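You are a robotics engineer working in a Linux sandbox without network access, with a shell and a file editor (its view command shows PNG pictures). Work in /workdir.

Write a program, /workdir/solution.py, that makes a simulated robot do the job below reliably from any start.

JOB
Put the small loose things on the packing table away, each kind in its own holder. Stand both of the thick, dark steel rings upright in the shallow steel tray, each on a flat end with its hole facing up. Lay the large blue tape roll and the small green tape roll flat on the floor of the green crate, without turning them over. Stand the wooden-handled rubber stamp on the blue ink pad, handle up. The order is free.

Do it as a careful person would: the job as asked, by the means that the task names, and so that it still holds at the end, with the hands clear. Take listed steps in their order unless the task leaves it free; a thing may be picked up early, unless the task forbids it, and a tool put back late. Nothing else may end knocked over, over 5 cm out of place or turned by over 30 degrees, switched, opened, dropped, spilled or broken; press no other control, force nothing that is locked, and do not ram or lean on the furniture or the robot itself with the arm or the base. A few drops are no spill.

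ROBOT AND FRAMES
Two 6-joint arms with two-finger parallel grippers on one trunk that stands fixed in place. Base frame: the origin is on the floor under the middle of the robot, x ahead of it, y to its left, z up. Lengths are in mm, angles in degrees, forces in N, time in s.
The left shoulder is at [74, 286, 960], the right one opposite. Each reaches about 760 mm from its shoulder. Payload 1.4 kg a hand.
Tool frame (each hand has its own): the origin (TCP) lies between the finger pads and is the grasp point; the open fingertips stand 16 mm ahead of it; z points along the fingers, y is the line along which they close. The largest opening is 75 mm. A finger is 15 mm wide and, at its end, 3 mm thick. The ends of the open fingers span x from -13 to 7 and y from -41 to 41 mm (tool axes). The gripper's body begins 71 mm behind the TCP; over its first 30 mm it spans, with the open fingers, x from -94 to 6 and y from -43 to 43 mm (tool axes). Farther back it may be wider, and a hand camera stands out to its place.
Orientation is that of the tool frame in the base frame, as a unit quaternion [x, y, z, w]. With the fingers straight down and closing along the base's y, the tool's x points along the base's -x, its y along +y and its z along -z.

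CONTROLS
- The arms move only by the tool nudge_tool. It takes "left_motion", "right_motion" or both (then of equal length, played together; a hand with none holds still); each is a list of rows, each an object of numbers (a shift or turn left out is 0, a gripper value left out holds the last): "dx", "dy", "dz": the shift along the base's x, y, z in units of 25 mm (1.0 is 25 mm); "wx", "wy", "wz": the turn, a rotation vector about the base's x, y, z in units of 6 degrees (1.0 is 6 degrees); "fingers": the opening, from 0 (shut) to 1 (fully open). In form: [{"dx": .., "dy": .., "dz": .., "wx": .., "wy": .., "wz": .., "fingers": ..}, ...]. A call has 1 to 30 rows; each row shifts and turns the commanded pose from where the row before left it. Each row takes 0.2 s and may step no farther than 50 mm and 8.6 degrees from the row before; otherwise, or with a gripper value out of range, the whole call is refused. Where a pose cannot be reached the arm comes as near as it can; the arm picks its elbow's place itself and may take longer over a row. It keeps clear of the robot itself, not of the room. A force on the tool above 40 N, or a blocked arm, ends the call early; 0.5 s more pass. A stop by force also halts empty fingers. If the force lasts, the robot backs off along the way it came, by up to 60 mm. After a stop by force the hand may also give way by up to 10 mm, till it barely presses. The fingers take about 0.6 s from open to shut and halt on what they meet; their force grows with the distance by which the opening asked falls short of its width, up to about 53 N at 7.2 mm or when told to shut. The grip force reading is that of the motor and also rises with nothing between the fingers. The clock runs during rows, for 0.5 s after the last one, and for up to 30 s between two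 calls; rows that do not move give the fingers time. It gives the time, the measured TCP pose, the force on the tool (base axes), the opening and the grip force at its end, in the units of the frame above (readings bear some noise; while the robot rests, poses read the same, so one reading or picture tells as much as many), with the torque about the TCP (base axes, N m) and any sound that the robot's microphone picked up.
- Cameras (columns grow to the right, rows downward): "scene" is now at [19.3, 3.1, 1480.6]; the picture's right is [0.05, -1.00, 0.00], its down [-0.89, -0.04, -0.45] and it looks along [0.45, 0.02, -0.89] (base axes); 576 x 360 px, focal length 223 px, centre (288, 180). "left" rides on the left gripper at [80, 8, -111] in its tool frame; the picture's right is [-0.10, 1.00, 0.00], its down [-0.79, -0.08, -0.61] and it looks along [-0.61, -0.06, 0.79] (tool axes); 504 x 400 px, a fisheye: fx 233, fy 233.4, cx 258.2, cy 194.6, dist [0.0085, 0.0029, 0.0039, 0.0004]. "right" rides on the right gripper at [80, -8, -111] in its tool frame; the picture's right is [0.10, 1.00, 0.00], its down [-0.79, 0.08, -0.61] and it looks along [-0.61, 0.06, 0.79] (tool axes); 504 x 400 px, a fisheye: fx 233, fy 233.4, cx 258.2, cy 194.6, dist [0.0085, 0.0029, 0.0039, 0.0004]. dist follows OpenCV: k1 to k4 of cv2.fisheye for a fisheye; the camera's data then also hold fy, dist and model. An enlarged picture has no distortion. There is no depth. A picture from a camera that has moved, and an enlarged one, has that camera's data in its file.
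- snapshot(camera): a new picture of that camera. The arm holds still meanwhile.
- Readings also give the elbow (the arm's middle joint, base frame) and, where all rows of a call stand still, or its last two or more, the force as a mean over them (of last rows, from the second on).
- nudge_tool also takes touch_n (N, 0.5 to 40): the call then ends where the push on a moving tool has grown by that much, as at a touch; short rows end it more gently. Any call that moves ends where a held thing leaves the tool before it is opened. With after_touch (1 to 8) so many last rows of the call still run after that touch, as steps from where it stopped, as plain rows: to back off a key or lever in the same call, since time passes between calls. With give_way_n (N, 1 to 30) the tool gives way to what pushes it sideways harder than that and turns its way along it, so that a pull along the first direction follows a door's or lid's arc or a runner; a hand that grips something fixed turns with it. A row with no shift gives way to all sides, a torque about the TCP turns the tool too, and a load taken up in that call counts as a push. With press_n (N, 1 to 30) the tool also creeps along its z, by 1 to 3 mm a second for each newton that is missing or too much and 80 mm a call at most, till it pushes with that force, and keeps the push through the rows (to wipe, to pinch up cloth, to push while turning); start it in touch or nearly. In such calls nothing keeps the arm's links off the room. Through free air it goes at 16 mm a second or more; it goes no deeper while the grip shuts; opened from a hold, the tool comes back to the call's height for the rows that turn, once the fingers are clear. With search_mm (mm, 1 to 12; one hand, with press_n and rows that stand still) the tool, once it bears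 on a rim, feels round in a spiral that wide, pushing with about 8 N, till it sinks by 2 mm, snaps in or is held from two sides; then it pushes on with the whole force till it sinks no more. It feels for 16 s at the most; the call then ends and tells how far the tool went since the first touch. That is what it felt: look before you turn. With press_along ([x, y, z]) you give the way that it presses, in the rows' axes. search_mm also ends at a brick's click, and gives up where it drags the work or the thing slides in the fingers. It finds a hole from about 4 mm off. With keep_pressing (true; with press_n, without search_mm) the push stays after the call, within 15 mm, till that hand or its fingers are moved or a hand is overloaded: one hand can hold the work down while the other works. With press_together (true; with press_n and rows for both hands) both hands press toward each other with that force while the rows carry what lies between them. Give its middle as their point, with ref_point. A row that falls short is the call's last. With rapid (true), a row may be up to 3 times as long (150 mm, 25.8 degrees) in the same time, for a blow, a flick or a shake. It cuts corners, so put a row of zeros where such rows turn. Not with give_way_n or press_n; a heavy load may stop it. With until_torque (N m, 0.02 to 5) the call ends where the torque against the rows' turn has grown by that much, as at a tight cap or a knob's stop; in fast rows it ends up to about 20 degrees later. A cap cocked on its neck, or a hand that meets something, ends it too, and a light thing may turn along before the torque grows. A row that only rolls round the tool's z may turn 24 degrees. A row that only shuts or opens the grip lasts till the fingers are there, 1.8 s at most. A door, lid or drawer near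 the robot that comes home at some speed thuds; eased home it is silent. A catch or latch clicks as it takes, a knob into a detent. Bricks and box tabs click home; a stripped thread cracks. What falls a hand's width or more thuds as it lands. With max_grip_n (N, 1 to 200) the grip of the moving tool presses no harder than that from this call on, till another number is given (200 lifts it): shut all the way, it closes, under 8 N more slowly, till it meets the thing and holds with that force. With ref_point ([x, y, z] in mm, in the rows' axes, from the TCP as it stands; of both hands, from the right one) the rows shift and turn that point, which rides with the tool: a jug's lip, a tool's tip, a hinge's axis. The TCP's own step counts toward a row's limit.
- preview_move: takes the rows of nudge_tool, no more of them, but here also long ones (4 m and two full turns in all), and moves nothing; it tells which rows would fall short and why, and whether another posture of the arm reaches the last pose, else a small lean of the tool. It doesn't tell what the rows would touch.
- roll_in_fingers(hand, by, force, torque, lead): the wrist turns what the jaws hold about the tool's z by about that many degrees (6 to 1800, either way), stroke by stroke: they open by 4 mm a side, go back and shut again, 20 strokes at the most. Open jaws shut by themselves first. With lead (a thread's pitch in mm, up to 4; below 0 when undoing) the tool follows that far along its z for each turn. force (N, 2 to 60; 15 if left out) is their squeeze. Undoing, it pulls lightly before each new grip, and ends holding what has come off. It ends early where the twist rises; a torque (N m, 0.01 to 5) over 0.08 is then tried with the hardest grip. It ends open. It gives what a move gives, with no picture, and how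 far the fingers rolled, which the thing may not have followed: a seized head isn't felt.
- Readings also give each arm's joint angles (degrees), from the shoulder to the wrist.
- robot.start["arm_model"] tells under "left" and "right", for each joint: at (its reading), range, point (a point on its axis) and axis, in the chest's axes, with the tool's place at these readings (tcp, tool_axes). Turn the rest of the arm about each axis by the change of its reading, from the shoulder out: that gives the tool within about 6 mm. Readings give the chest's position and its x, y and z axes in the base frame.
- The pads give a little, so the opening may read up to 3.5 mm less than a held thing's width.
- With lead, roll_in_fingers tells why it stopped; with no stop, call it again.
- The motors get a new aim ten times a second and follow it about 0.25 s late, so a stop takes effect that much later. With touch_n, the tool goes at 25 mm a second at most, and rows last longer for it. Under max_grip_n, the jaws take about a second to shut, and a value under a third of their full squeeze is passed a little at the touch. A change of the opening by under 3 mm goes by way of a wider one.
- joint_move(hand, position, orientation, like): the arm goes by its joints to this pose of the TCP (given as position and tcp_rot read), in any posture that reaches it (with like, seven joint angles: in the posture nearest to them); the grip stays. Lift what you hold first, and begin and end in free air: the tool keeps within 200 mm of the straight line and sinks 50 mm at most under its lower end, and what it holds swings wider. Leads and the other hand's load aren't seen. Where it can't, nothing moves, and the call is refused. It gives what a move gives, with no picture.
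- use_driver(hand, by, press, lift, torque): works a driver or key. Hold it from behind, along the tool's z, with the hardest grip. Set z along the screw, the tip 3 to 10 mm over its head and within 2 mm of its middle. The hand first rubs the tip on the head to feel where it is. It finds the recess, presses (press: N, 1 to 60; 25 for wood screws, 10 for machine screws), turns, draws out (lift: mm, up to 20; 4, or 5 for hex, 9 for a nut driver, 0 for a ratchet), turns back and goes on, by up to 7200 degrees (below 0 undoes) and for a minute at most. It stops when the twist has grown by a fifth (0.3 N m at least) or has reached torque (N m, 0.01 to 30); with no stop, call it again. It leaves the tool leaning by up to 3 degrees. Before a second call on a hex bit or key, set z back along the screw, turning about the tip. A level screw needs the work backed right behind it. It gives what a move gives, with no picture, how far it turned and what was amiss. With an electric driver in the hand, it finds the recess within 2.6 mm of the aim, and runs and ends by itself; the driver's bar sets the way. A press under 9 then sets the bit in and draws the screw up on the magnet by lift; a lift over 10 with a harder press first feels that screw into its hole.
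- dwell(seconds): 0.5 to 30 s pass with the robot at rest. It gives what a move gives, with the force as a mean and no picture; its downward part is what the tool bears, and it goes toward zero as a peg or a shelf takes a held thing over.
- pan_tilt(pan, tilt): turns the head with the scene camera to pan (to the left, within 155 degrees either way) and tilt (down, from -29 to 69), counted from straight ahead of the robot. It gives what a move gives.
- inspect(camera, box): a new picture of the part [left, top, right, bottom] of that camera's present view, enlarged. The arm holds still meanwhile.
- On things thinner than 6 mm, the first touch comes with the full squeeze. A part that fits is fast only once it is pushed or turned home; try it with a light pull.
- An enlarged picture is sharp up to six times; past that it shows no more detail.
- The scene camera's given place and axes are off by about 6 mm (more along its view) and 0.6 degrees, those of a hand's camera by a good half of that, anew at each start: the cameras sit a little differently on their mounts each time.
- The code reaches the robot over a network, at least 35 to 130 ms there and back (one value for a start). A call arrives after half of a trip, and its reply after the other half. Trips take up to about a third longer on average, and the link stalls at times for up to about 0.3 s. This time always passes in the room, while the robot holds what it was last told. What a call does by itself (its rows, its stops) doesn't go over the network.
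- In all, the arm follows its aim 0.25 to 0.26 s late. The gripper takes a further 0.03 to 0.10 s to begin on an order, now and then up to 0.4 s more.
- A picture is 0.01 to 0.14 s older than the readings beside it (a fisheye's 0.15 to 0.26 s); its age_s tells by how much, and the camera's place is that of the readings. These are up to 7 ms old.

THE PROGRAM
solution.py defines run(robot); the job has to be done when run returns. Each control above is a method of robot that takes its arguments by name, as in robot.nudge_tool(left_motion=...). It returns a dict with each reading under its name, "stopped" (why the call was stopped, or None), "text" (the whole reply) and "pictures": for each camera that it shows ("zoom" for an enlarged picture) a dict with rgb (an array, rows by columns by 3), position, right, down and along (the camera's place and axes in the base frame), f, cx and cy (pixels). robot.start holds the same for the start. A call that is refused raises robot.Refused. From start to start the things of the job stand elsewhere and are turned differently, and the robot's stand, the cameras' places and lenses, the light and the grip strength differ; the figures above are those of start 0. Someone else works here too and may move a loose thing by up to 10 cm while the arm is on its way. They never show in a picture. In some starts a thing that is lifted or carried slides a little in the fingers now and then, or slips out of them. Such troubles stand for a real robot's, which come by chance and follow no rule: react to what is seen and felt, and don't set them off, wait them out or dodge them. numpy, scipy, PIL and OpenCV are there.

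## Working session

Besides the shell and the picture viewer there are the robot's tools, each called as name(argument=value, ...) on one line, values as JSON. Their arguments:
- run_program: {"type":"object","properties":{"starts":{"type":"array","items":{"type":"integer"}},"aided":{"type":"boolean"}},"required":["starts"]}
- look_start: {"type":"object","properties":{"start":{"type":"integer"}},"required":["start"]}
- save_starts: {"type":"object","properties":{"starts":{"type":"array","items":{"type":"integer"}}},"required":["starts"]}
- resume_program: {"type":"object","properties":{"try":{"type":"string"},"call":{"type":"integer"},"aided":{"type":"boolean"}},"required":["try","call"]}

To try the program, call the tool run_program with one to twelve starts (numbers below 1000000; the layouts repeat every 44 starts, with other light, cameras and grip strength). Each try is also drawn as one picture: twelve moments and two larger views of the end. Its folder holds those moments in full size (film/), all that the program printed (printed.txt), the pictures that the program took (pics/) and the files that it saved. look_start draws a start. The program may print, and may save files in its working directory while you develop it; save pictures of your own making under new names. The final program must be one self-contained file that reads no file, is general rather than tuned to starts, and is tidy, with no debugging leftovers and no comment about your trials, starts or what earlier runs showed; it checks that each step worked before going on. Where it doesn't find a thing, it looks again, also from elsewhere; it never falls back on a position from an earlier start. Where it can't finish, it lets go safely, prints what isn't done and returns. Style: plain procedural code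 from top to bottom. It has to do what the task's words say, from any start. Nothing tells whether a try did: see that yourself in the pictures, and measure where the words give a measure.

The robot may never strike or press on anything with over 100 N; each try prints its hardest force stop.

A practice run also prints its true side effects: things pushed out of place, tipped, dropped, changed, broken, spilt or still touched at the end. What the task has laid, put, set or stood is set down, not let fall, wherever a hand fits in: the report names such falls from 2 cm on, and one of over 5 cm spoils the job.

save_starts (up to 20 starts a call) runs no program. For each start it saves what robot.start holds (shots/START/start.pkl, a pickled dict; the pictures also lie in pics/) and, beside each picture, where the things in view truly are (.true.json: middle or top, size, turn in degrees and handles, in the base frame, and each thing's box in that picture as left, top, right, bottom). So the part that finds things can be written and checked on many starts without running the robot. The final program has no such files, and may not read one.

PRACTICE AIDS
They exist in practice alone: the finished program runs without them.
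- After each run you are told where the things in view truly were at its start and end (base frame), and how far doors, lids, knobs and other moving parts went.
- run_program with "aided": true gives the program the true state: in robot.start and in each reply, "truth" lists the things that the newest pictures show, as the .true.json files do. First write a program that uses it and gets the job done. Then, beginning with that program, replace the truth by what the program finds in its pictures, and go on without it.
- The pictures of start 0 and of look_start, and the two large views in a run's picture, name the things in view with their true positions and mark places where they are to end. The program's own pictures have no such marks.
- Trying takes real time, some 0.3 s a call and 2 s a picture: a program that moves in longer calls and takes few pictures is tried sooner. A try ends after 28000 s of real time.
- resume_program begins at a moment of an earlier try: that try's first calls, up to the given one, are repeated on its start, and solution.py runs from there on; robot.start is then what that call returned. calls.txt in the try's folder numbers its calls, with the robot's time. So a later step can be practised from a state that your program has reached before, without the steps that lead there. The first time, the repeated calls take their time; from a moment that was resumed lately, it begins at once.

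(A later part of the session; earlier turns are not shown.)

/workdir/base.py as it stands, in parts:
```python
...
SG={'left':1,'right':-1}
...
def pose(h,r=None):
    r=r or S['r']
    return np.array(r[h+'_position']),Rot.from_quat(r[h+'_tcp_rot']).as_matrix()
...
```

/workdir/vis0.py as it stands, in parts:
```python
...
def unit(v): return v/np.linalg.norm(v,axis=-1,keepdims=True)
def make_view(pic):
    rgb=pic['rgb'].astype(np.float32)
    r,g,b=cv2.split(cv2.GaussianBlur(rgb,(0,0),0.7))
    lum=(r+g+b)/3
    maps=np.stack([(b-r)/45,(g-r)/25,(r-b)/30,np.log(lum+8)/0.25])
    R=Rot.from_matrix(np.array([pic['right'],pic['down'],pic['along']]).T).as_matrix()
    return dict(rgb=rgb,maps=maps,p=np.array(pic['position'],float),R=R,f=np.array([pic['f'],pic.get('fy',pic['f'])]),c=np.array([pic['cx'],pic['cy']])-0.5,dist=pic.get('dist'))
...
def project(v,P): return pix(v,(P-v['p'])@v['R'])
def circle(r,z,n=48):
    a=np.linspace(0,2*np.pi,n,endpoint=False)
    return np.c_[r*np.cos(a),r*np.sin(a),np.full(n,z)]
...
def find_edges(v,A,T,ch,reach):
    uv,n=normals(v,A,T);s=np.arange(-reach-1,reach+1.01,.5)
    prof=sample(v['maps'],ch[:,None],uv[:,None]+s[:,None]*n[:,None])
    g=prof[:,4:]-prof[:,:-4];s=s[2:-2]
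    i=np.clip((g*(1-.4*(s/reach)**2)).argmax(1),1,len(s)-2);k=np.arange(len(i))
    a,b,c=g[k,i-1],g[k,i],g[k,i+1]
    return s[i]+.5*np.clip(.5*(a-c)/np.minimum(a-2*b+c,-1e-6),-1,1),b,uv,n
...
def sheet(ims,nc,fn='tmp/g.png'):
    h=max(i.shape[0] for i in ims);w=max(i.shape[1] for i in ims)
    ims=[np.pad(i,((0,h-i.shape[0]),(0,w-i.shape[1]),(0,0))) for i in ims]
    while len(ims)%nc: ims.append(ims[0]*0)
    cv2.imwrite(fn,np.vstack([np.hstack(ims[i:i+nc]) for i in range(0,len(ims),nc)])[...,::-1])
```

run_program(starts=[58,59,61,63,66,69,71,72,74,77,79,83], aided=true)

```text
start 58: the program ran to its end; ended at 15 s after 9 calls; force stops 0; side effects: none; picture: runs/011_start58/film.png
truly, at the start (base frame, mm): steel bush middle [463.0, -341.0, 765.0], turned -127.0 degrees; steel tray top [707.0, -376.0, 753.0], turned 107.0 degrees; steel bush middle [457.0, -224.0, 765.0], turned 125.0 degrees; masking tape middle [488.0, -76.0, 762.0], turned -161.0 degrees; bright green crate top [777.0, -107.0, 759.0], turned -178.0 degrees; insulating tape middle [558.0, 131.0, 759.0], turned -76.0 degrees; rubber stamp middle [549.0, 312.0, 789.0], turned 170.0 degrees; ink pad top [764.0, 200.0, 764.0], turned -40.0 degrees; ink pad middle [787.0, 228.0, 758.0], turned -40.0 degrees
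truly, at the end (base frame, mm): steel bush middle [463.0, -341.0, 765.0], turned -127.0 degrees; steel tray top [707.0, -376.0, 753.0], turned 107.0 degrees; steel bush middle [457.0, -224.0, 765.0], turned 125.0 degrees; masking tape middle [488.0, -76.0, 762.0], turned -161.0 degrees; bright green crate top [777.0, -107.0, 759.0], turned -178.0 degrees; insulating tape middle [558.0, 131.0, 759.0], turned -76.0 degrees; rubber stamp middle [549.0, 312.0, 789.0], turned 170.0 degrees; ink pad top [764.0, 200.0, 764.0], turned -40.0 degrees

start 59: the program ran to its end; ended at 16 s after 9 calls; force stops 0; side effects: none; picture: runs/011_start59/film.png
truly, at the start (base frame, mm): steel bush middle [377.0, -389.0, 765.0], turned -91.0 degrees; steel tray top [619.0, -404.0, 753.0], turned -57.0 degrees; steel bush middle [392.0, -226.0, 765.0], turned -149.0 degrees; masking tape middle [335.0, -28.0, 762.0], turned -11.0 degrees; insulating tape middle [348.0, 125.0, 759.0], turned -120.0 degrees; rubber stamp middle [340.0, 229.0, 789.0], turned 66.0 degrees; ink pad top [607.0, 318.0, 764.0], turned 130.0 degrees; ink pad middle [579.0, 295.0, 758.0], turned 130.0 degrees; bright green crate middle [736.0, 3.0, 815.0], turned -81.0 degrees
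truly, at the end (base frame, mm): steel bush middle [377.0, -389.0, 765.0], turned -91.0 degrees; steel tray top [619.0, -404.0, 753.0], turned -57.0 degrees; steel bush middle [392.0, -226.0, 765.0], turned -149.0 degrees; masking tape middle [335.0, -28.0, 762.0], turned -11.0 degrees; insulating tape middle [348.0, 125.0, 759.0], turned -120.0 degrees; rubber stamp middle [340.0, 229.0, 789.0], turned 66.0 degrees; ink pad top [607.0, 318.0, 764.0], turned 130.0 degrees

start 61: the program ran to its end; ended at 16 s after 9 calls; force stops 0; side effects: none; picture: runs/011_start61/film.png
truly, at the start (base frame, mm): steel bush middle [326.0, -405.0, 765.0], turned -149.0 degrees; steel tray top [522.0, -391.0, 753.0], turned 174.0 degrees; steel bush middle [332.0, -293.0, 765.0], turned -13.0 degrees; masking tape middle [372.0, -185.0, 762.0], turned -173.0 degrees; bright green crate top [698.0, -156.0, 759.0], turned 17.0 degrees; insulating tape middle [332.0, -16.0, 759.0], turned 61.0 degrees; rubber stamp middle [381.0, 129.0, 789.0], turned 64.0 degrees; ink pad top [519.0, 223.0, 764.0], turned 170.0 degrees; steel tray middle [522.0, -391.0, 762.0], turned 174.0 degrees; ink pad middle [512.0, 188.0, 758.0], turned 170.0 degrees; bright green crate middle [698.0, -156.0, 815.0], turned 17.0 degrees
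truly, at the end (base frame, mm): steel bush middle [326.0, -405.0, 765.0], turned -149.0 degrees; steel tray top [522.0, -391.0, 753.0], turned 174.0 degrees; steel bush middle [332.0, -293.0, 765.0], turned -13.0 degrees; masking tape middle [372.0, -185.0, 762.0], turned -173.0 degrees; bright green crate top [698.0, -156.0, 759.0], turned 17.0 degrees; insulating tape middle [332.0, -16.0, 759.0], turned 61.0 degrees; rubber stamp middle [381.0, 129.0, 789.0], turned 64.0 degrees; ink pad top [519.0, 223.0, 764.0], turned 170.0 degrees

start 63: the program ran to its end; ended at 15 s after 9 calls; force stops 0; side effects: none; picture: runs/011_start63/film.png
truly, at the start (base frame, mm): steel bush middle [455.0, -425.0, 765.0], turned 54.0 degrees; steel bush middle [467.0, -175.0, 765.0], turned 171.0 degrees; masking tape middle [376.0, -55.0, 762.0], turned 67.0 degrees; insulating tape middle [392.0, 102.0, 759.0], turned -57.0 degrees; rubber stamp middle [447.0, 227.0, 789.0], turned -97.0 degrees; ink pad top [661.0, 249.0, 764.0], turned 63.0 degrees; bright green crate middle [641.0, -50.0, 815.0], turned -90.0 degrees
truly, at the end (base frame, mm): steel bush middle [455.0, -425.0, 765.0], turned 54.0 degrees; steel tray top [678.0, -310.0, 753.0], turned 163.0 degrees; steel bush middle [467.0, -175.0, 765.0], turned 171.0 degrees; masking tape middle [376.0, -55.0, 762.0], turned 67.0 degrees; insulating tape middle [392.0, 102.0, 759.0], turned -57.0 degrees; rubber stamp middle [447.0, 227.0, 789.0], turned -97.0 degrees; ink pad top [661.0, 249.0, 764.0], turned 63.0 degrees

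start 66: the program ran to its end; ended at 16 s after 9 calls; force stops 0; side effects: none; picture: runs/011_start66/film.png
truly, at the start (base frame, mm): steel bush middle [298.0, -387.0, 765.0], turned -58.0 degrees; steel tray top [487.0, -431.0, 753.0], turned -13.0 degrees; steel bush middle [309.0, -307.0, 765.0], turned 175.0 degrees; masking tape middle [284.0, -182.0, 762.0], turned 97.0 degrees; bright green crate top [588.0, -154.0, 759.0], turned 105.0 degrees; insulating tape middle [289.0, 10.0, 759.0], turned 118.0 degrees; rubber stamp middle [292.0, 192.0, 789.0], turned 97.0 degrees; steel tray middle [487.0, -431.0, 762.0], turned -13.0 degrees; bright green crate middle [588.0, -154.0, 815.0], turned 105.0 degrees; ink pad middle [549.0, 151.0, 758.0], turned 45.0 degrees
truly, at the end (base frame, mm): steel bush middle [298.0, -387.0, 765.0], turned -58.0 degrees; steel tray top [487.0, -431.0, 753.0], turned -13.0 degrees; steel bush middle [309.0, -307.0, 765.0], turned 175.0 degrees; masking tape middle [284.0, -182.0, 762.0], turned 97.0 degrees; bright green crate top [588.0, -154.0, 759.0], turned 105.0 degrees; insulating tape middle [289.0, 10.0, 759.0], turned 118.0 degrees; rubber stamp middle [292.0, 192.0, 789.0], turned 97.0 degrees; ink pad top [575.0, 125.0, 764.0], turned 45.0 degrees; steel tray middle [487.0, -431.0, 762.0], turned -13.0 degrees

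start 69: the program ran to its end; ended at 15 s after 9 calls; force stops 0; side effects: none; picture: runs/011_start69/film.png
truly, at the start (base frame, mm): steel bush middle [380.0, -310.0, 765.0], turned 71.0 degrees; steel tray top [665.0, -181.0, 753.0], turned 29.0 degrees; steel bush middle [392.0, -93.0, 765.0], turned -74.0 degrees; masking tape middle [406.0, 69.0, 762.0], turned -100.0 degrees; bright green crate top [694.0, 53.0, 759.0], turned -180.0 degrees; insulating tape middle [444.0, 222.0, 759.0], turned 46.0 degrees; rubber stamp middle [383.0, 347.0, 789.0], turned 61.0 degrees; ink pad top [669.0, 366.0, 764.0], turned -178.0 degrees; steel tray middle [665.0, -181.0, 762.0], turned 29.0 degrees; bright green crate middle [694.0, 53.0, 815.0], turned -180.0 degrees
truly, at the end (base frame, mm): steel bush middle [380.0, -310.0, 765.0], turned 71.0 degrees; steel tray top [665.0, -181.0, 753.0], turned 29.0 degrees; steel bush middle [392.0, -93.0, 765.0], turned -74.0 degrees; masking tape middle [406.0, 69.0, 762.0], turned -100.0 degrees; bright green crate top [694.0, 53.0, 759.0], turned -180.0 degrees; insulating tape middle [444.0, 222.0, 759.0], turned 46.0 degrees; rubber stamp middle [383.0, 347.0, 789.0], turned 61.0 degrees; ink pad top [669.0, 366.0, 764.0], turned -178.0 degrees

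start 71: the program ran to its end; ended at 15 s after 9 calls; force stops 0; side effects: none; picture: runs/011_start71/film.png
truly, at the start (base frame, mm): steel bush middle [295.0, -380.0, 765.0], turned 179.0 degrees; steel tray top [452.0, -373.0, 753.0], turned 95.0 degrees; steel bush middle [329.0, -297.0, 765.0], turned -122.0 degrees; masking tape middle [314.0, -150.0, 762.0], turned -99.0 degrees; insulating tape middle [352.0, -6.0, 759.0], turned -10.0 degrees; rubber stamp middle [303.0, 191.0, 789.0], turned -114.0 degrees; ink pad top [465.0, 299.0, 764.0], turned -172.0 degrees; steel tray middle [452.0, -373.0, 762.0], turned 95.0 degrees; ink pad middle [470.0, 263.0, 758.0], turned -172.0 degrees; bright green crate middle [655.0, -66.0, 815.0], turned -111.0 degrees
truly, at the end (base frame, mm): steel bush middle [295.0, -380.0, 765.0], turned 179.0 degrees; steel tray top [452.0, -373.0, 753.0], turned 95.0 degrees; steel bush middle [329.0, -297.0, 765.0], turned -122.0 degrees; masking tape middle [314.0, -150.0, 762.0], turned -99.0 degrees; bright green crate top [655.0, -66.0, 759.0], turned -111.0 degrees; insulating tape middle [352.0, -6.0, 759.0], turned -10.0 degrees; rubber stamp middle [303.0, 191.0, 789.0], turned -114.0 degrees; ink pad top [465.0, 299.0, 764.0], turned -172.0 degrees; steel tray middle [452.0, -373.0, 762.0], turned 95.0 degrees

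start 72: the program ran to its end; ended at 16 s after 9 calls; force stops 0; side effects: none; picture: runs/011_start72/film.png
truly, at the start (base frame, mm): steel bush middle [371.0, -323.0, 765.0], turned -150.0 degrees; steel tray top [552.0, -239.0, 753.0], turned -64.0 degrees; steel bush middle [363.0, -159.0, 765.0], turned -169.0 degrees; masking tape middle [368.0, 41.0, 762.0], turned -107.0 degrees; insulating tape middle [392.0, 208.0, 759.0], turned -86.0 degrees; rubber stamp middle [397.0, 293.0, 789.0], turned -85.0 degrees; ink pad top [598.0, 330.0, 764.0], turned 104.0 degrees; bright green crate middle [570.0, 69.0, 815.0], turned -90.0 degrees; ink pad middle [563.0, 322.0, 758.0], turned 104.0 degrees; steel tray middle [552.0, -239.0, 762.0], turned -64.0 degrees
truly, at the end (base frame, mm): steel bush middle [371.0, -323.0, 765.0], turned -150.0 degrees; steel tray top [552.0, -239.0, 753.0], turned -64.0 degrees; steel bush middle [363.0, -159.0, 765.0], turned -169.0 degrees; masking tape middle [368.0, 41.0, 762.0], turned -107.0 degrees; insulating tape middle [392.0, 208.0, 759.0], turned -86.0 degrees; rubber stamp middle [397.0, 293.0, 789.0], turned -85.0 degrees; ink pad top [598.0, 330.0, 764.0], turned 104.0 degrees

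start 74: the program ran to its end; ended at 15 s after 9 calls; force stops 0; side effects: none; picture: runs/011_start74/film.png
truly, at the start (base frame, mm): steel bush middle [503.0, -350.0, 765.0], turned 171.0 degrees; steel tray top [691.0, -332.0, 753.0], turned 17.0 degrees; steel bush middle [374.0, -98.0, 765.0], turned -88.0 degrees; masking tape middle [396.0, 5.0, 762.0], turned -6.0 degrees; bright green crate top [727.0, -46.0, 759.0], turned 178.0 degrees; insulating tape middle [409.0, 162.0, 759.0], turned 110.0 degrees; rubber stamp middle [431.0, 364.0, 789.0], turned 139.0 degrees; ink pad top [652.0, 236.0, 764.0], turned -65.0 degrees; ink pad middle [685.0, 252.0, 758.0], turned -65.0 degrees; bright green crate middle [727.0, -46.0, 815.0], turned 178.0 degrees
truly, at the end (base frame, mm): steel bush middle [503.0, -350.0, 765.0], turned 171.0 degrees; steel tray top [691.0, -332.0, 753.0], turned 17.0 degrees; steel bush middle [374.0, -98.0, 765.0], turned -88.0 degrees; masking tape middle [396.0, 5.0, 762.0], turned -6.0 degrees; bright green crate top [727.0, -46.0, 759.0], turned 178.0 degrees; insulating tape middle [409.0, 162.0, 759.0], turned 110.0 degrees; rubber stamp middle [431.0, 364.0, 789.0], turned 139.0 degrees; ink pad top [652.0, 236.0, 764.0], turned -65.0 degrees

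start 77: the program ran to its end; ended at 15 s after 9 calls; force stops 0; side effects: none; picture: runs/011_start77/film.png
truly, at the start (base frame, mm): steel bush middle [534.0, -211.0, 765.0], turned -149.0 degrees; steel tray top [718.0, -292.0, 753.0], turned 105.0 degrees; steel bush middle [397.0, -174.0, 765.0], turned -145.0 degrees; masking tape middle [513.0, -21.0, 762.0], turned 6.0 degrees; bright green crate top [756.0, -36.0, 759.0], turned -173.0 degrees; insulating tape middle [527.0, 166.0, 759.0], turned 14.0 degrees; rubber stamp middle [456.0, 253.0, 789.0], turned 116.0 degrees; ink pad top [668.0, 240.0, 764.0], turned -77.0 degrees; steel tray middle [718.0, -292.0, 762.0], turned 105.0 degrees; ink pad middle [703.0, 248.0, 758.0], turned -77.0 degrees; bright green crate middle [756.0, -36.0, 815.0], turned -173.0 degrees
truly, at the end (base frame, mm): steel bush middle [534.0, -211.0, 765.0], turned -149.0 degrees; steel tray top [718.0, -292.0, 753.0], turned 105.0 degrees; steel bush middle [397.0, -174.0, 765.0], turned -145.0 degrees; masking tape middle [513.0, -21.0, 762.0], turned 6.0 degrees; bright green crate top [756.0, -36.0, 759.0], turned -173.0 degrees; insulating tape middle [527.0, 166.0, 759.0], turned 14.0 degrees; rubber stamp middle [456.0, 253.0, 789.0], turned 116.0 degrees; ink pad top [668.0, 240.0, 764.0], turned -77.0 degrees

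start 79: the program ran to its end; ended at 17 s after 9 calls; force stops 0; side effects: none; picture: runs/011_start79/film.png
truly, at the start (base frame, mm): steel bush middle [401.0, -420.0, 765.0], turned -32.0 degrees; steel tray top [580.0, -428.0, 753.0], turned 180.0 degrees; steel bush middle [400.0, -303.0, 765.0], turned 30.0 degrees; masking tape middle [416.0, -111.0, 762.0], turned -16.0 degrees; bright green crate top [667.0, -216.0, 759.0], turned 11.0 degrees; insulating tape middle [368.0, 55.0, 759.0], turned -180.0 degrees; rubber stamp middle [471.0, 42.0, 789.0], turned 151.0 degrees; ink pad top [654.0, 114.0, 764.0], turned -11.0 degrees; steel tray middle [580.0, -428.0, 762.0], turned 180.0 degrees
truly, at the end (base frame, mm): steel bush middle [401.0, -420.0, 765.0], turned -32.0 degrees; steel tray top [580.0, -428.0, 753.0], turned 180.0 degrees; steel bush middle [400.0, -303.0, 765.0], turned 30.0 degrees; masking tape middle [416.0, -111.0, 762.0], turned -16.0 degrees; bright green crate top [667.0, -216.0, 759.0], turned 11.0 degrees; insulating tape middle [368.0, 55.0, 759.0], turned -180.0 degrees; rubber stamp middle [471.0, 42.0, 789.0], turned 151.0 degrees; ink pad top [654.0, 114.0, 764.0], turned -11.0 degrees

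start 83: the program ran to its end; ended at 15 s after 9 calls; force stops 0; side effects: none; picture: runs/011_start83/film.png
truly, at the start (base frame, mm): steel bush middle [452.0, -259.0, 765.0], turned -61.0 degrees; steel tray top [525.0, -438.0, 753.0], turned -7.0 degrees; steel bush middle [373.0, -156.0, 765.0], turned -127.0 degrees; masking tape middle [385.0, -50.0, 762.0], turned 180.0 degrees; insulating tape middle [388.0, 93.0, 759.0], turned 96.0 degrees; rubber stamp middle [368.0, 221.0, 789.0], turned 21.0 degrees; ink pad top [622.0, 253.0, 764.0], turned 112.0 degrees; bright green crate middle [575.0, -50.0, 815.0], turned -90.0 degrees; steel tray middle [525.0, -438.0, 762.0], turned -7.0 degrees; ink pad middle [588.0, 239.0, 758.0], turned 112.0 degrees
truly, at the end (base frame, mm): steel bush middle [452.0, -259.0, 765.0], turned -61.0 degrees; steel tray top [525.0, -438.0, 753.0], turned -7.0 degrees; steel bush middle [373.0, -156.0, 765.0], turned -127.0 degrees; masking tape middle [385.0, -50.0, 762.0], turned 180.0 degrees; insulating tape middle [388.0, 93.0, 759.0], turned 96.0 degrees; rubber stamp middle [368.0, 221.0, 789.0], turned 21.0 degrees; ink pad top [622.0, 253.0, 764.0], turned 112.0 degrees
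```

```bash
cd /workdir && python3 -c "
import pickle,numpy as np,glob
from vis0 import *
ims=[]
for s in (58,61,69):
    L={l['tag']:l for l in pickle.load(open(f'runs/011_start{s}/log.pkl','rb'))}
    for h in SG: ims.append((255*(L['fing'+h]['pic']['rgb']/255)**.7).astype(np.uint8))
sheet(ims[::2]+ims[1::2],3)
"
```

```text
(no output)
```

View /workdir/tmp/g.png

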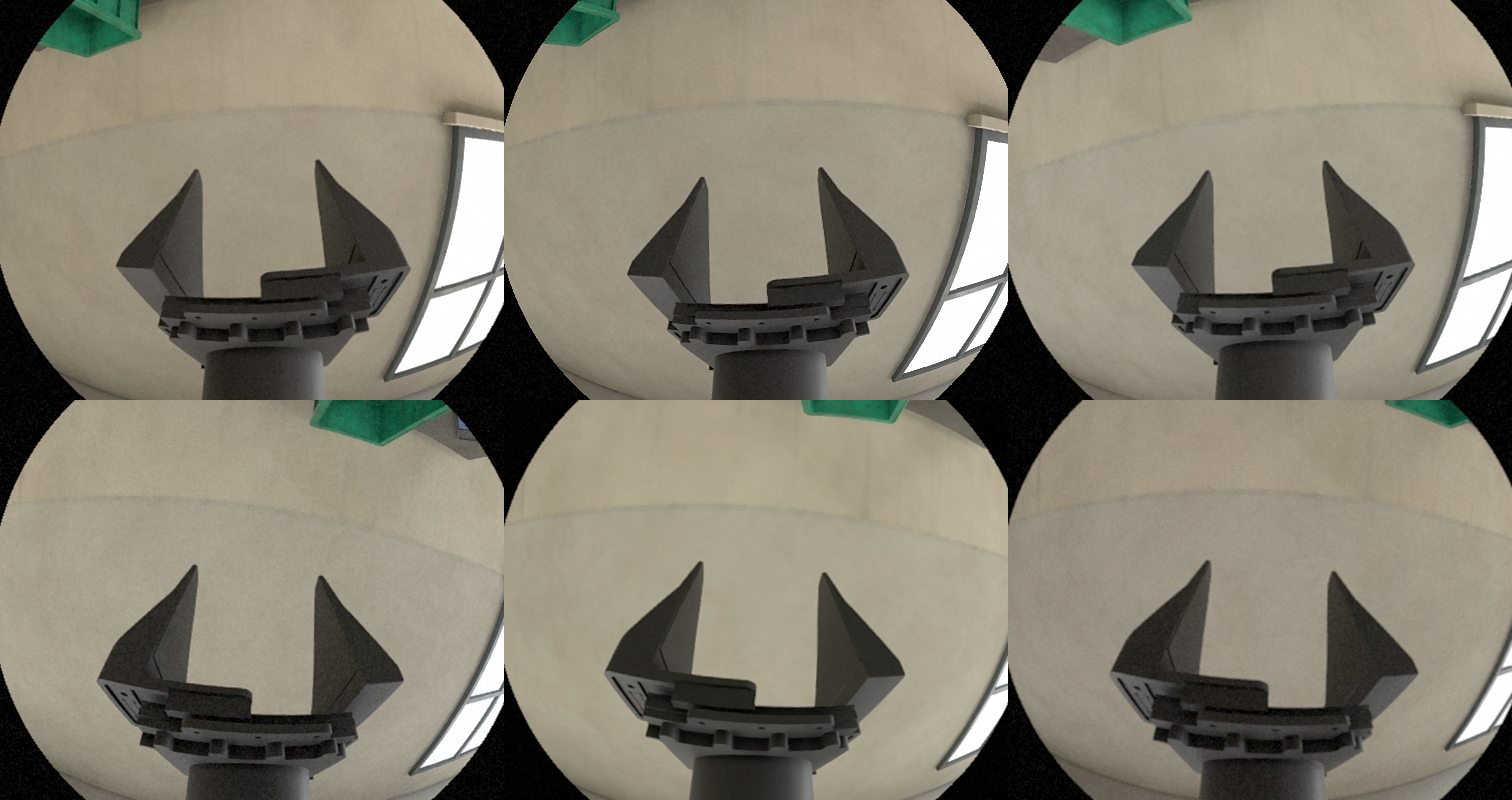

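```bash
cd /workdir && cat > t5.py <<'EOF'
import pickle,numpy as np,glob
from vis0 import *
from scipy.optimize import least_squares
np.set_printoptions(precision=2,suppress=True,linewidth=200)
V=[]
for f in sorted(glob.glob('runs/011_*/log.pkl')):
    L={l['tag']:l for l in pickle.load(open(f,'rb'))}
    for h in SG:
        l=L['fing'+h];v=make_view(l['pic']);p,R=pose(h,l['read'])
        v['p']=(v['p']-p)@R;v['R']=R.T@v['R'];v['h']=h;v['o']=l['read'][h+'_opening']
        v['maps'][3]=cv2.GaussianBlur(v['rgb'].mean(2),(0,0),.7)/40
        V.append(v)
for h in SG: print(h,np.mean([v['p'] for v in V if v['h']==h],0),np.std([v['p'] for v in V if v['h']==h],0),np.mean([v['R'] for v in V if v['h']==h],0).T.ravel(),[v['o'] for v in V if v['h']==h][:4])
# model: per finger: inner line x at z=(12,-8,-22) on y=o/2 ; outer t at z=(12,-10,-34) on x=7, tip z
ZI=np.array([12,0,-12,-24.]);ZO=np.array([12,4,-8,-22,-36.])
def model(m,h,o):
    A=[];T=[]
    for k,s in enumerate((1,-1)):
        mm=m[k*9:k*9+9];y=s*SG[h]
        for P,sg in((np.c_[mm[:4],np.full(4,y*o/2),ZI],1),(np.c_[np.full(5,7),y*(o/2+mm[4:]),ZO],-1)):
            t=np.linspace(0,len(P)-1,13);Q=np.stack([np.interp(t,range(len(P)),P[:,i]) for i in range(3)],1)
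            A.append(Q);T.append(unit(np.gradient(Q,axis=0))*sg*y*SGN)
    return np.vstack(A),np.vstack(T)
SGN=-1
m=np.tile([-10,-20,-30,-40,3,6,10,15,21.],2)
X=np.zeros((len(V),6))
def cam(v,x): 
    return dict(v,p=v['p']+x[:3],R=Rot.from_rotvec(np.radians(x[3:])).as_matrix()@v['R'])
for reach in(16,12,8,5,3,3):
    obs=[]
    for v,x in zip(V,X):
        A,T=model(m,v['h'],v['o']);e,g,uv,n=find_edges(cam(v,x),A,T,np.full(len(A),3),reach);obs.append((uv+e[:,None]*n,n,g))
    def res(z):
        m=z[:18];X=z[18:].reshape(-1,6);r=[]
        for v,x,(uv,n,g) in zip(V,X,obs):
            r.append(((project(cam(v,x),model(m,v['h'],v['o'])[0])-uv)*n).sum(1)*(g>.3)/1.0)
        return np.r_[np.concatenate(r),(X/[3,3,3,.35,.35,.35]).ravel()]
    z=least_squares(res,np.r_[m,X.ravel()],loss='soft_l1',max_nfev=6).x;m=z[:18];X=z[18:].reshape(-1,6)
    r=res(z)[:-X.size];print(reach,r.std(),np.mean([(o[2]>.3).mean() for o in obs]))
print(m.reshape(2,9));print(X.mean(0),X.std(0));print(X[:8]);print(X[::2].mean(0),X[1::2].mean(0))
ims=[]
for v,x in list(zip(V,X))[:2]:
    im=cv2.resize(v['rgb'].astype(np.uint8),None,fx=2,fy=2)
    for u in project(cam(v,x),model(m,v['h'],v['o'])[0]): cv2.circle(im,tuple(int(a) for a in (u+.5)*2),1,(255,0,0),-1)
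    ims.append(im[280:700,180:860])
sheet(ims,2)
EOF
python3 t5.py
```

```text
left [  80.43    7.87 -110.46] [1.04 0.35 1.26] [-0.1   1.   -0.   -0.79 -0.08 -0.61 -0.61 -0.06  0.79] [74.9, 75.1, 74.9, 75.0]
right [  80.87   -7.97 -110.65] [0.28 0.73 0.62] [ 0.1   1.    0.   -0.79  0.08 -0.61 -0.61  0.06  0.79] [74.9, 75.1, 74.9, 75.0]
16 1.832375734260867 0.1346153846153846
12 1.752029041427219 0.17387820512820515
8 1.0394088334331173 0.1762820512820513
5 0.7576005672772811 0.17868589743589744
3 0.4730423061182764 0.17948717948717952
3 0.33042960031888496 0.1891025641025641
[[ -8.62 -19.82 -30.   -40.    -0.42  -2.34  -4.05  15.    21.  ]
 [ -8.9  -20.   -30.   -40.    -1.89  -4.76   7.05  14.45  21.  ]]
[ 2.7  -0.34  1.41  0.02  0.06 -0.01] [2.09 1.28 2.44 0.09 0.11 0.06]
[[ 3.57  1.03  0.28 -0.03 -0.02 -0.11]
 [-2.22  0.39  3.78 -0.01 -0.18  0.08]
 [ 2.6  -0.73  2.34 -0.01  0.18  0.04]
 [ 0.22  1.24  1.22 -0.01 -0.07 -0.01]
 [ 5.9   0.67 -0.71  0.    0.2  -0.1 ]
 [ 1.47 -1.38  3.53  0.1   0.06  0.06]
 [ 4.44  2.42  1.48 -0.11  0.11 -0.06]
 [ 0.66 -1.75  6.26  0.07  0.11  0.08]]
[ 3.41 -0.26  0.99  0.01  0.09 -0.02] [ 2.   -0.42  1.83  0.03  0.03 -0.  ]
```

View /workdir/tmp/g.png

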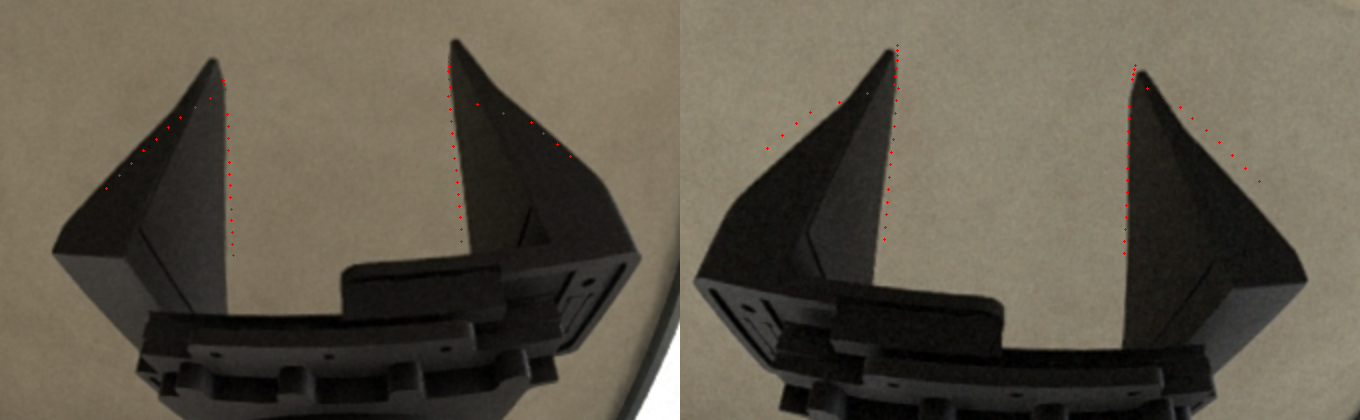

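```bash
cd /workdir && python3 - <<'EOF'
import pickle,numpy as np
from vis0 import *
np.set_printoptions(precision=3,suppress=True,linewidth=200)
for h in SG:
    P=[];Q=[]
    for s in range(40):
        st=pickle.load(open(f'shots/{s}/start.pkl','rb'));v=make_view(st['pictures'][h]);p,R=pose(h,st)
        P.append((v['p']-p)@R);Q.append(R.T@v['R'])
    print(h,np.mean(P,0),np.std(P,0),np.mean(Q,0).T.ravel(),np.std(Q,0).max())
EOF
sed -i "s/^SGN=-1/SGN=1/; s/v\['p'\]=(v\['p'\]-p)@R;v\['R'\]=R.T@v\['R'\];/st=pickle.load(open('shots\/0\/start.pkl','rb'));p,R=pose(h,st);w=make_view(st['pictures'][h]);v['p']=(w['p']-p)@R;v['R']=R.T@w['R'];/; s/ZI=np.array(\[12,0,-12,-24.\]);ZO=np.array(\[12,4,-8,-22,-36.\])/ZI=np.array([12,0,-12,-24.]);ZO=np.array([13,2,-10,-24,-40.])/" t5.py && python3 t5.py
```

```text
left [  80.413    7.846 -110.61 ] [0.276 0.328 0.16 ] [-0.097  0.995  0.    -0.787 -0.077 -0.612 -0.609 -0.06   0.791] 0.0015076721970797343
right [  80.418   -7.957 -110.358] [0.72  0.726 0.189] [ 0.098  0.995  0.    -0.787  0.077 -0.612 -0.609  0.06   0.791] 0.001324583594956049
left [  80.47    8.36 -110.19] [0. 0. 0.] [-0.1   1.    0.   -0.79 -0.07 -0.61 -0.61 -0.06  0.79] [74.9, 75.1, 74.9, 75.0]
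right [  80.9    -6.75 -110.27] [0. 0. 0.] [ 0.1   1.    0.   -0.79  0.08 -0.61 -0.61  0.06  0.79] [74.9, 75.1, 74.9, 75.0]
16 1.574910928976468 0.9975961538461539
12 1.1004241766663758 1.0
8 0.7965158789343739 1.0
5 0.15368411471683469 1.0
3 0.13629265757032286 1.0
3 0.14321153347071738 1.0
[[ -8.35 -18.22 -24.64 -31.58   2.96   4.97   7.15  12.85  19.66]
 [ -6.38 -16.81 -24.9  -33.03   3.35   5.28   7.42  13.05  19.8 ]]
[ 0.42 -0.77  0.63 -0.08  0.01  0.06] [2.96 1.49 3.58 0.15 0.06 0.08]
[[-0.18  0.69 -0.55  0.14 -0.   -0.11]
 [-0.57 -0.39  6.32 -0.08 -0.02  0.05]
 [ 1.2  -1.2   1.59 -0.1   0.06  0.08]
 [-5.06  0.28  1.05 -0.18 -0.03  0.1 ]
 [ 5.93  0.47 -0.93 -0.16 -0.03  0.05]
 [-0.72 -0.37  3.34  0.09 -0.08 -0.03]
 [-0.85  2.17  0.05 -0.08  0.08 -0.03]
 [-3.03 -0.87  7.93  0.06  0.03  0.02]]
[ 1.49 -0.78 -0.56 -0.08  0.02  0.06] [-0.66 -0.75  1.82 -0.09 -0.    0.06]
```

View /workdir/tmp/g.png

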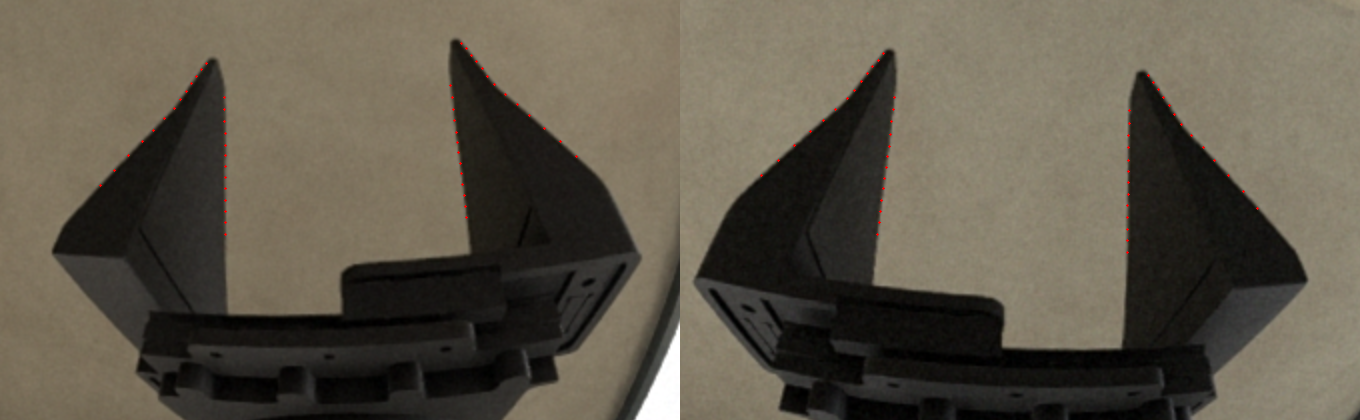

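```bash
cd /workdir && python3 - <<'EOF'
import re
s=open('t5.py').read()
s=s.replace("v['p']=(w['p']-p)@R;v['R']=R.T@w['R'];","g=SG[h];v['p']=np.array([80.4,7.9*g,-110.5]);v['R']=Rot.from_matrix(np.array([[-.0975*g,.995,0],[-.787,-.077*g,-.612],[-.609,-.06*g,.791]]).T).as_matrix();")
s=s.replace("mm=m[k*9:k*9+9]","mm=m[:9]")
open('t5.py','w').write(s)
EOF
python3 t5.py | tail -16 | head -6;python3 t5.py | tail -1
```

```text
8 0.1739420362147843 1.0
5 0.17374461385350307 1.0
3 0.1783904121875226 1.0
3 0.1782276360688733 1.0
[[   -8.41   -18.6    -26.13   -33.82     2.35     4.36     6.41    11.84    18.67]
 [  286.68 -3275.9   1146.07  1848.71 -1550.82 -1856.18 -4312.8   8292.93 -1072.68]]
[ 0.44 -0.5   0.01 -0.04  0.    0.06] [-1.32 -0.03  2.37  0.07  0.   -0.05]
```

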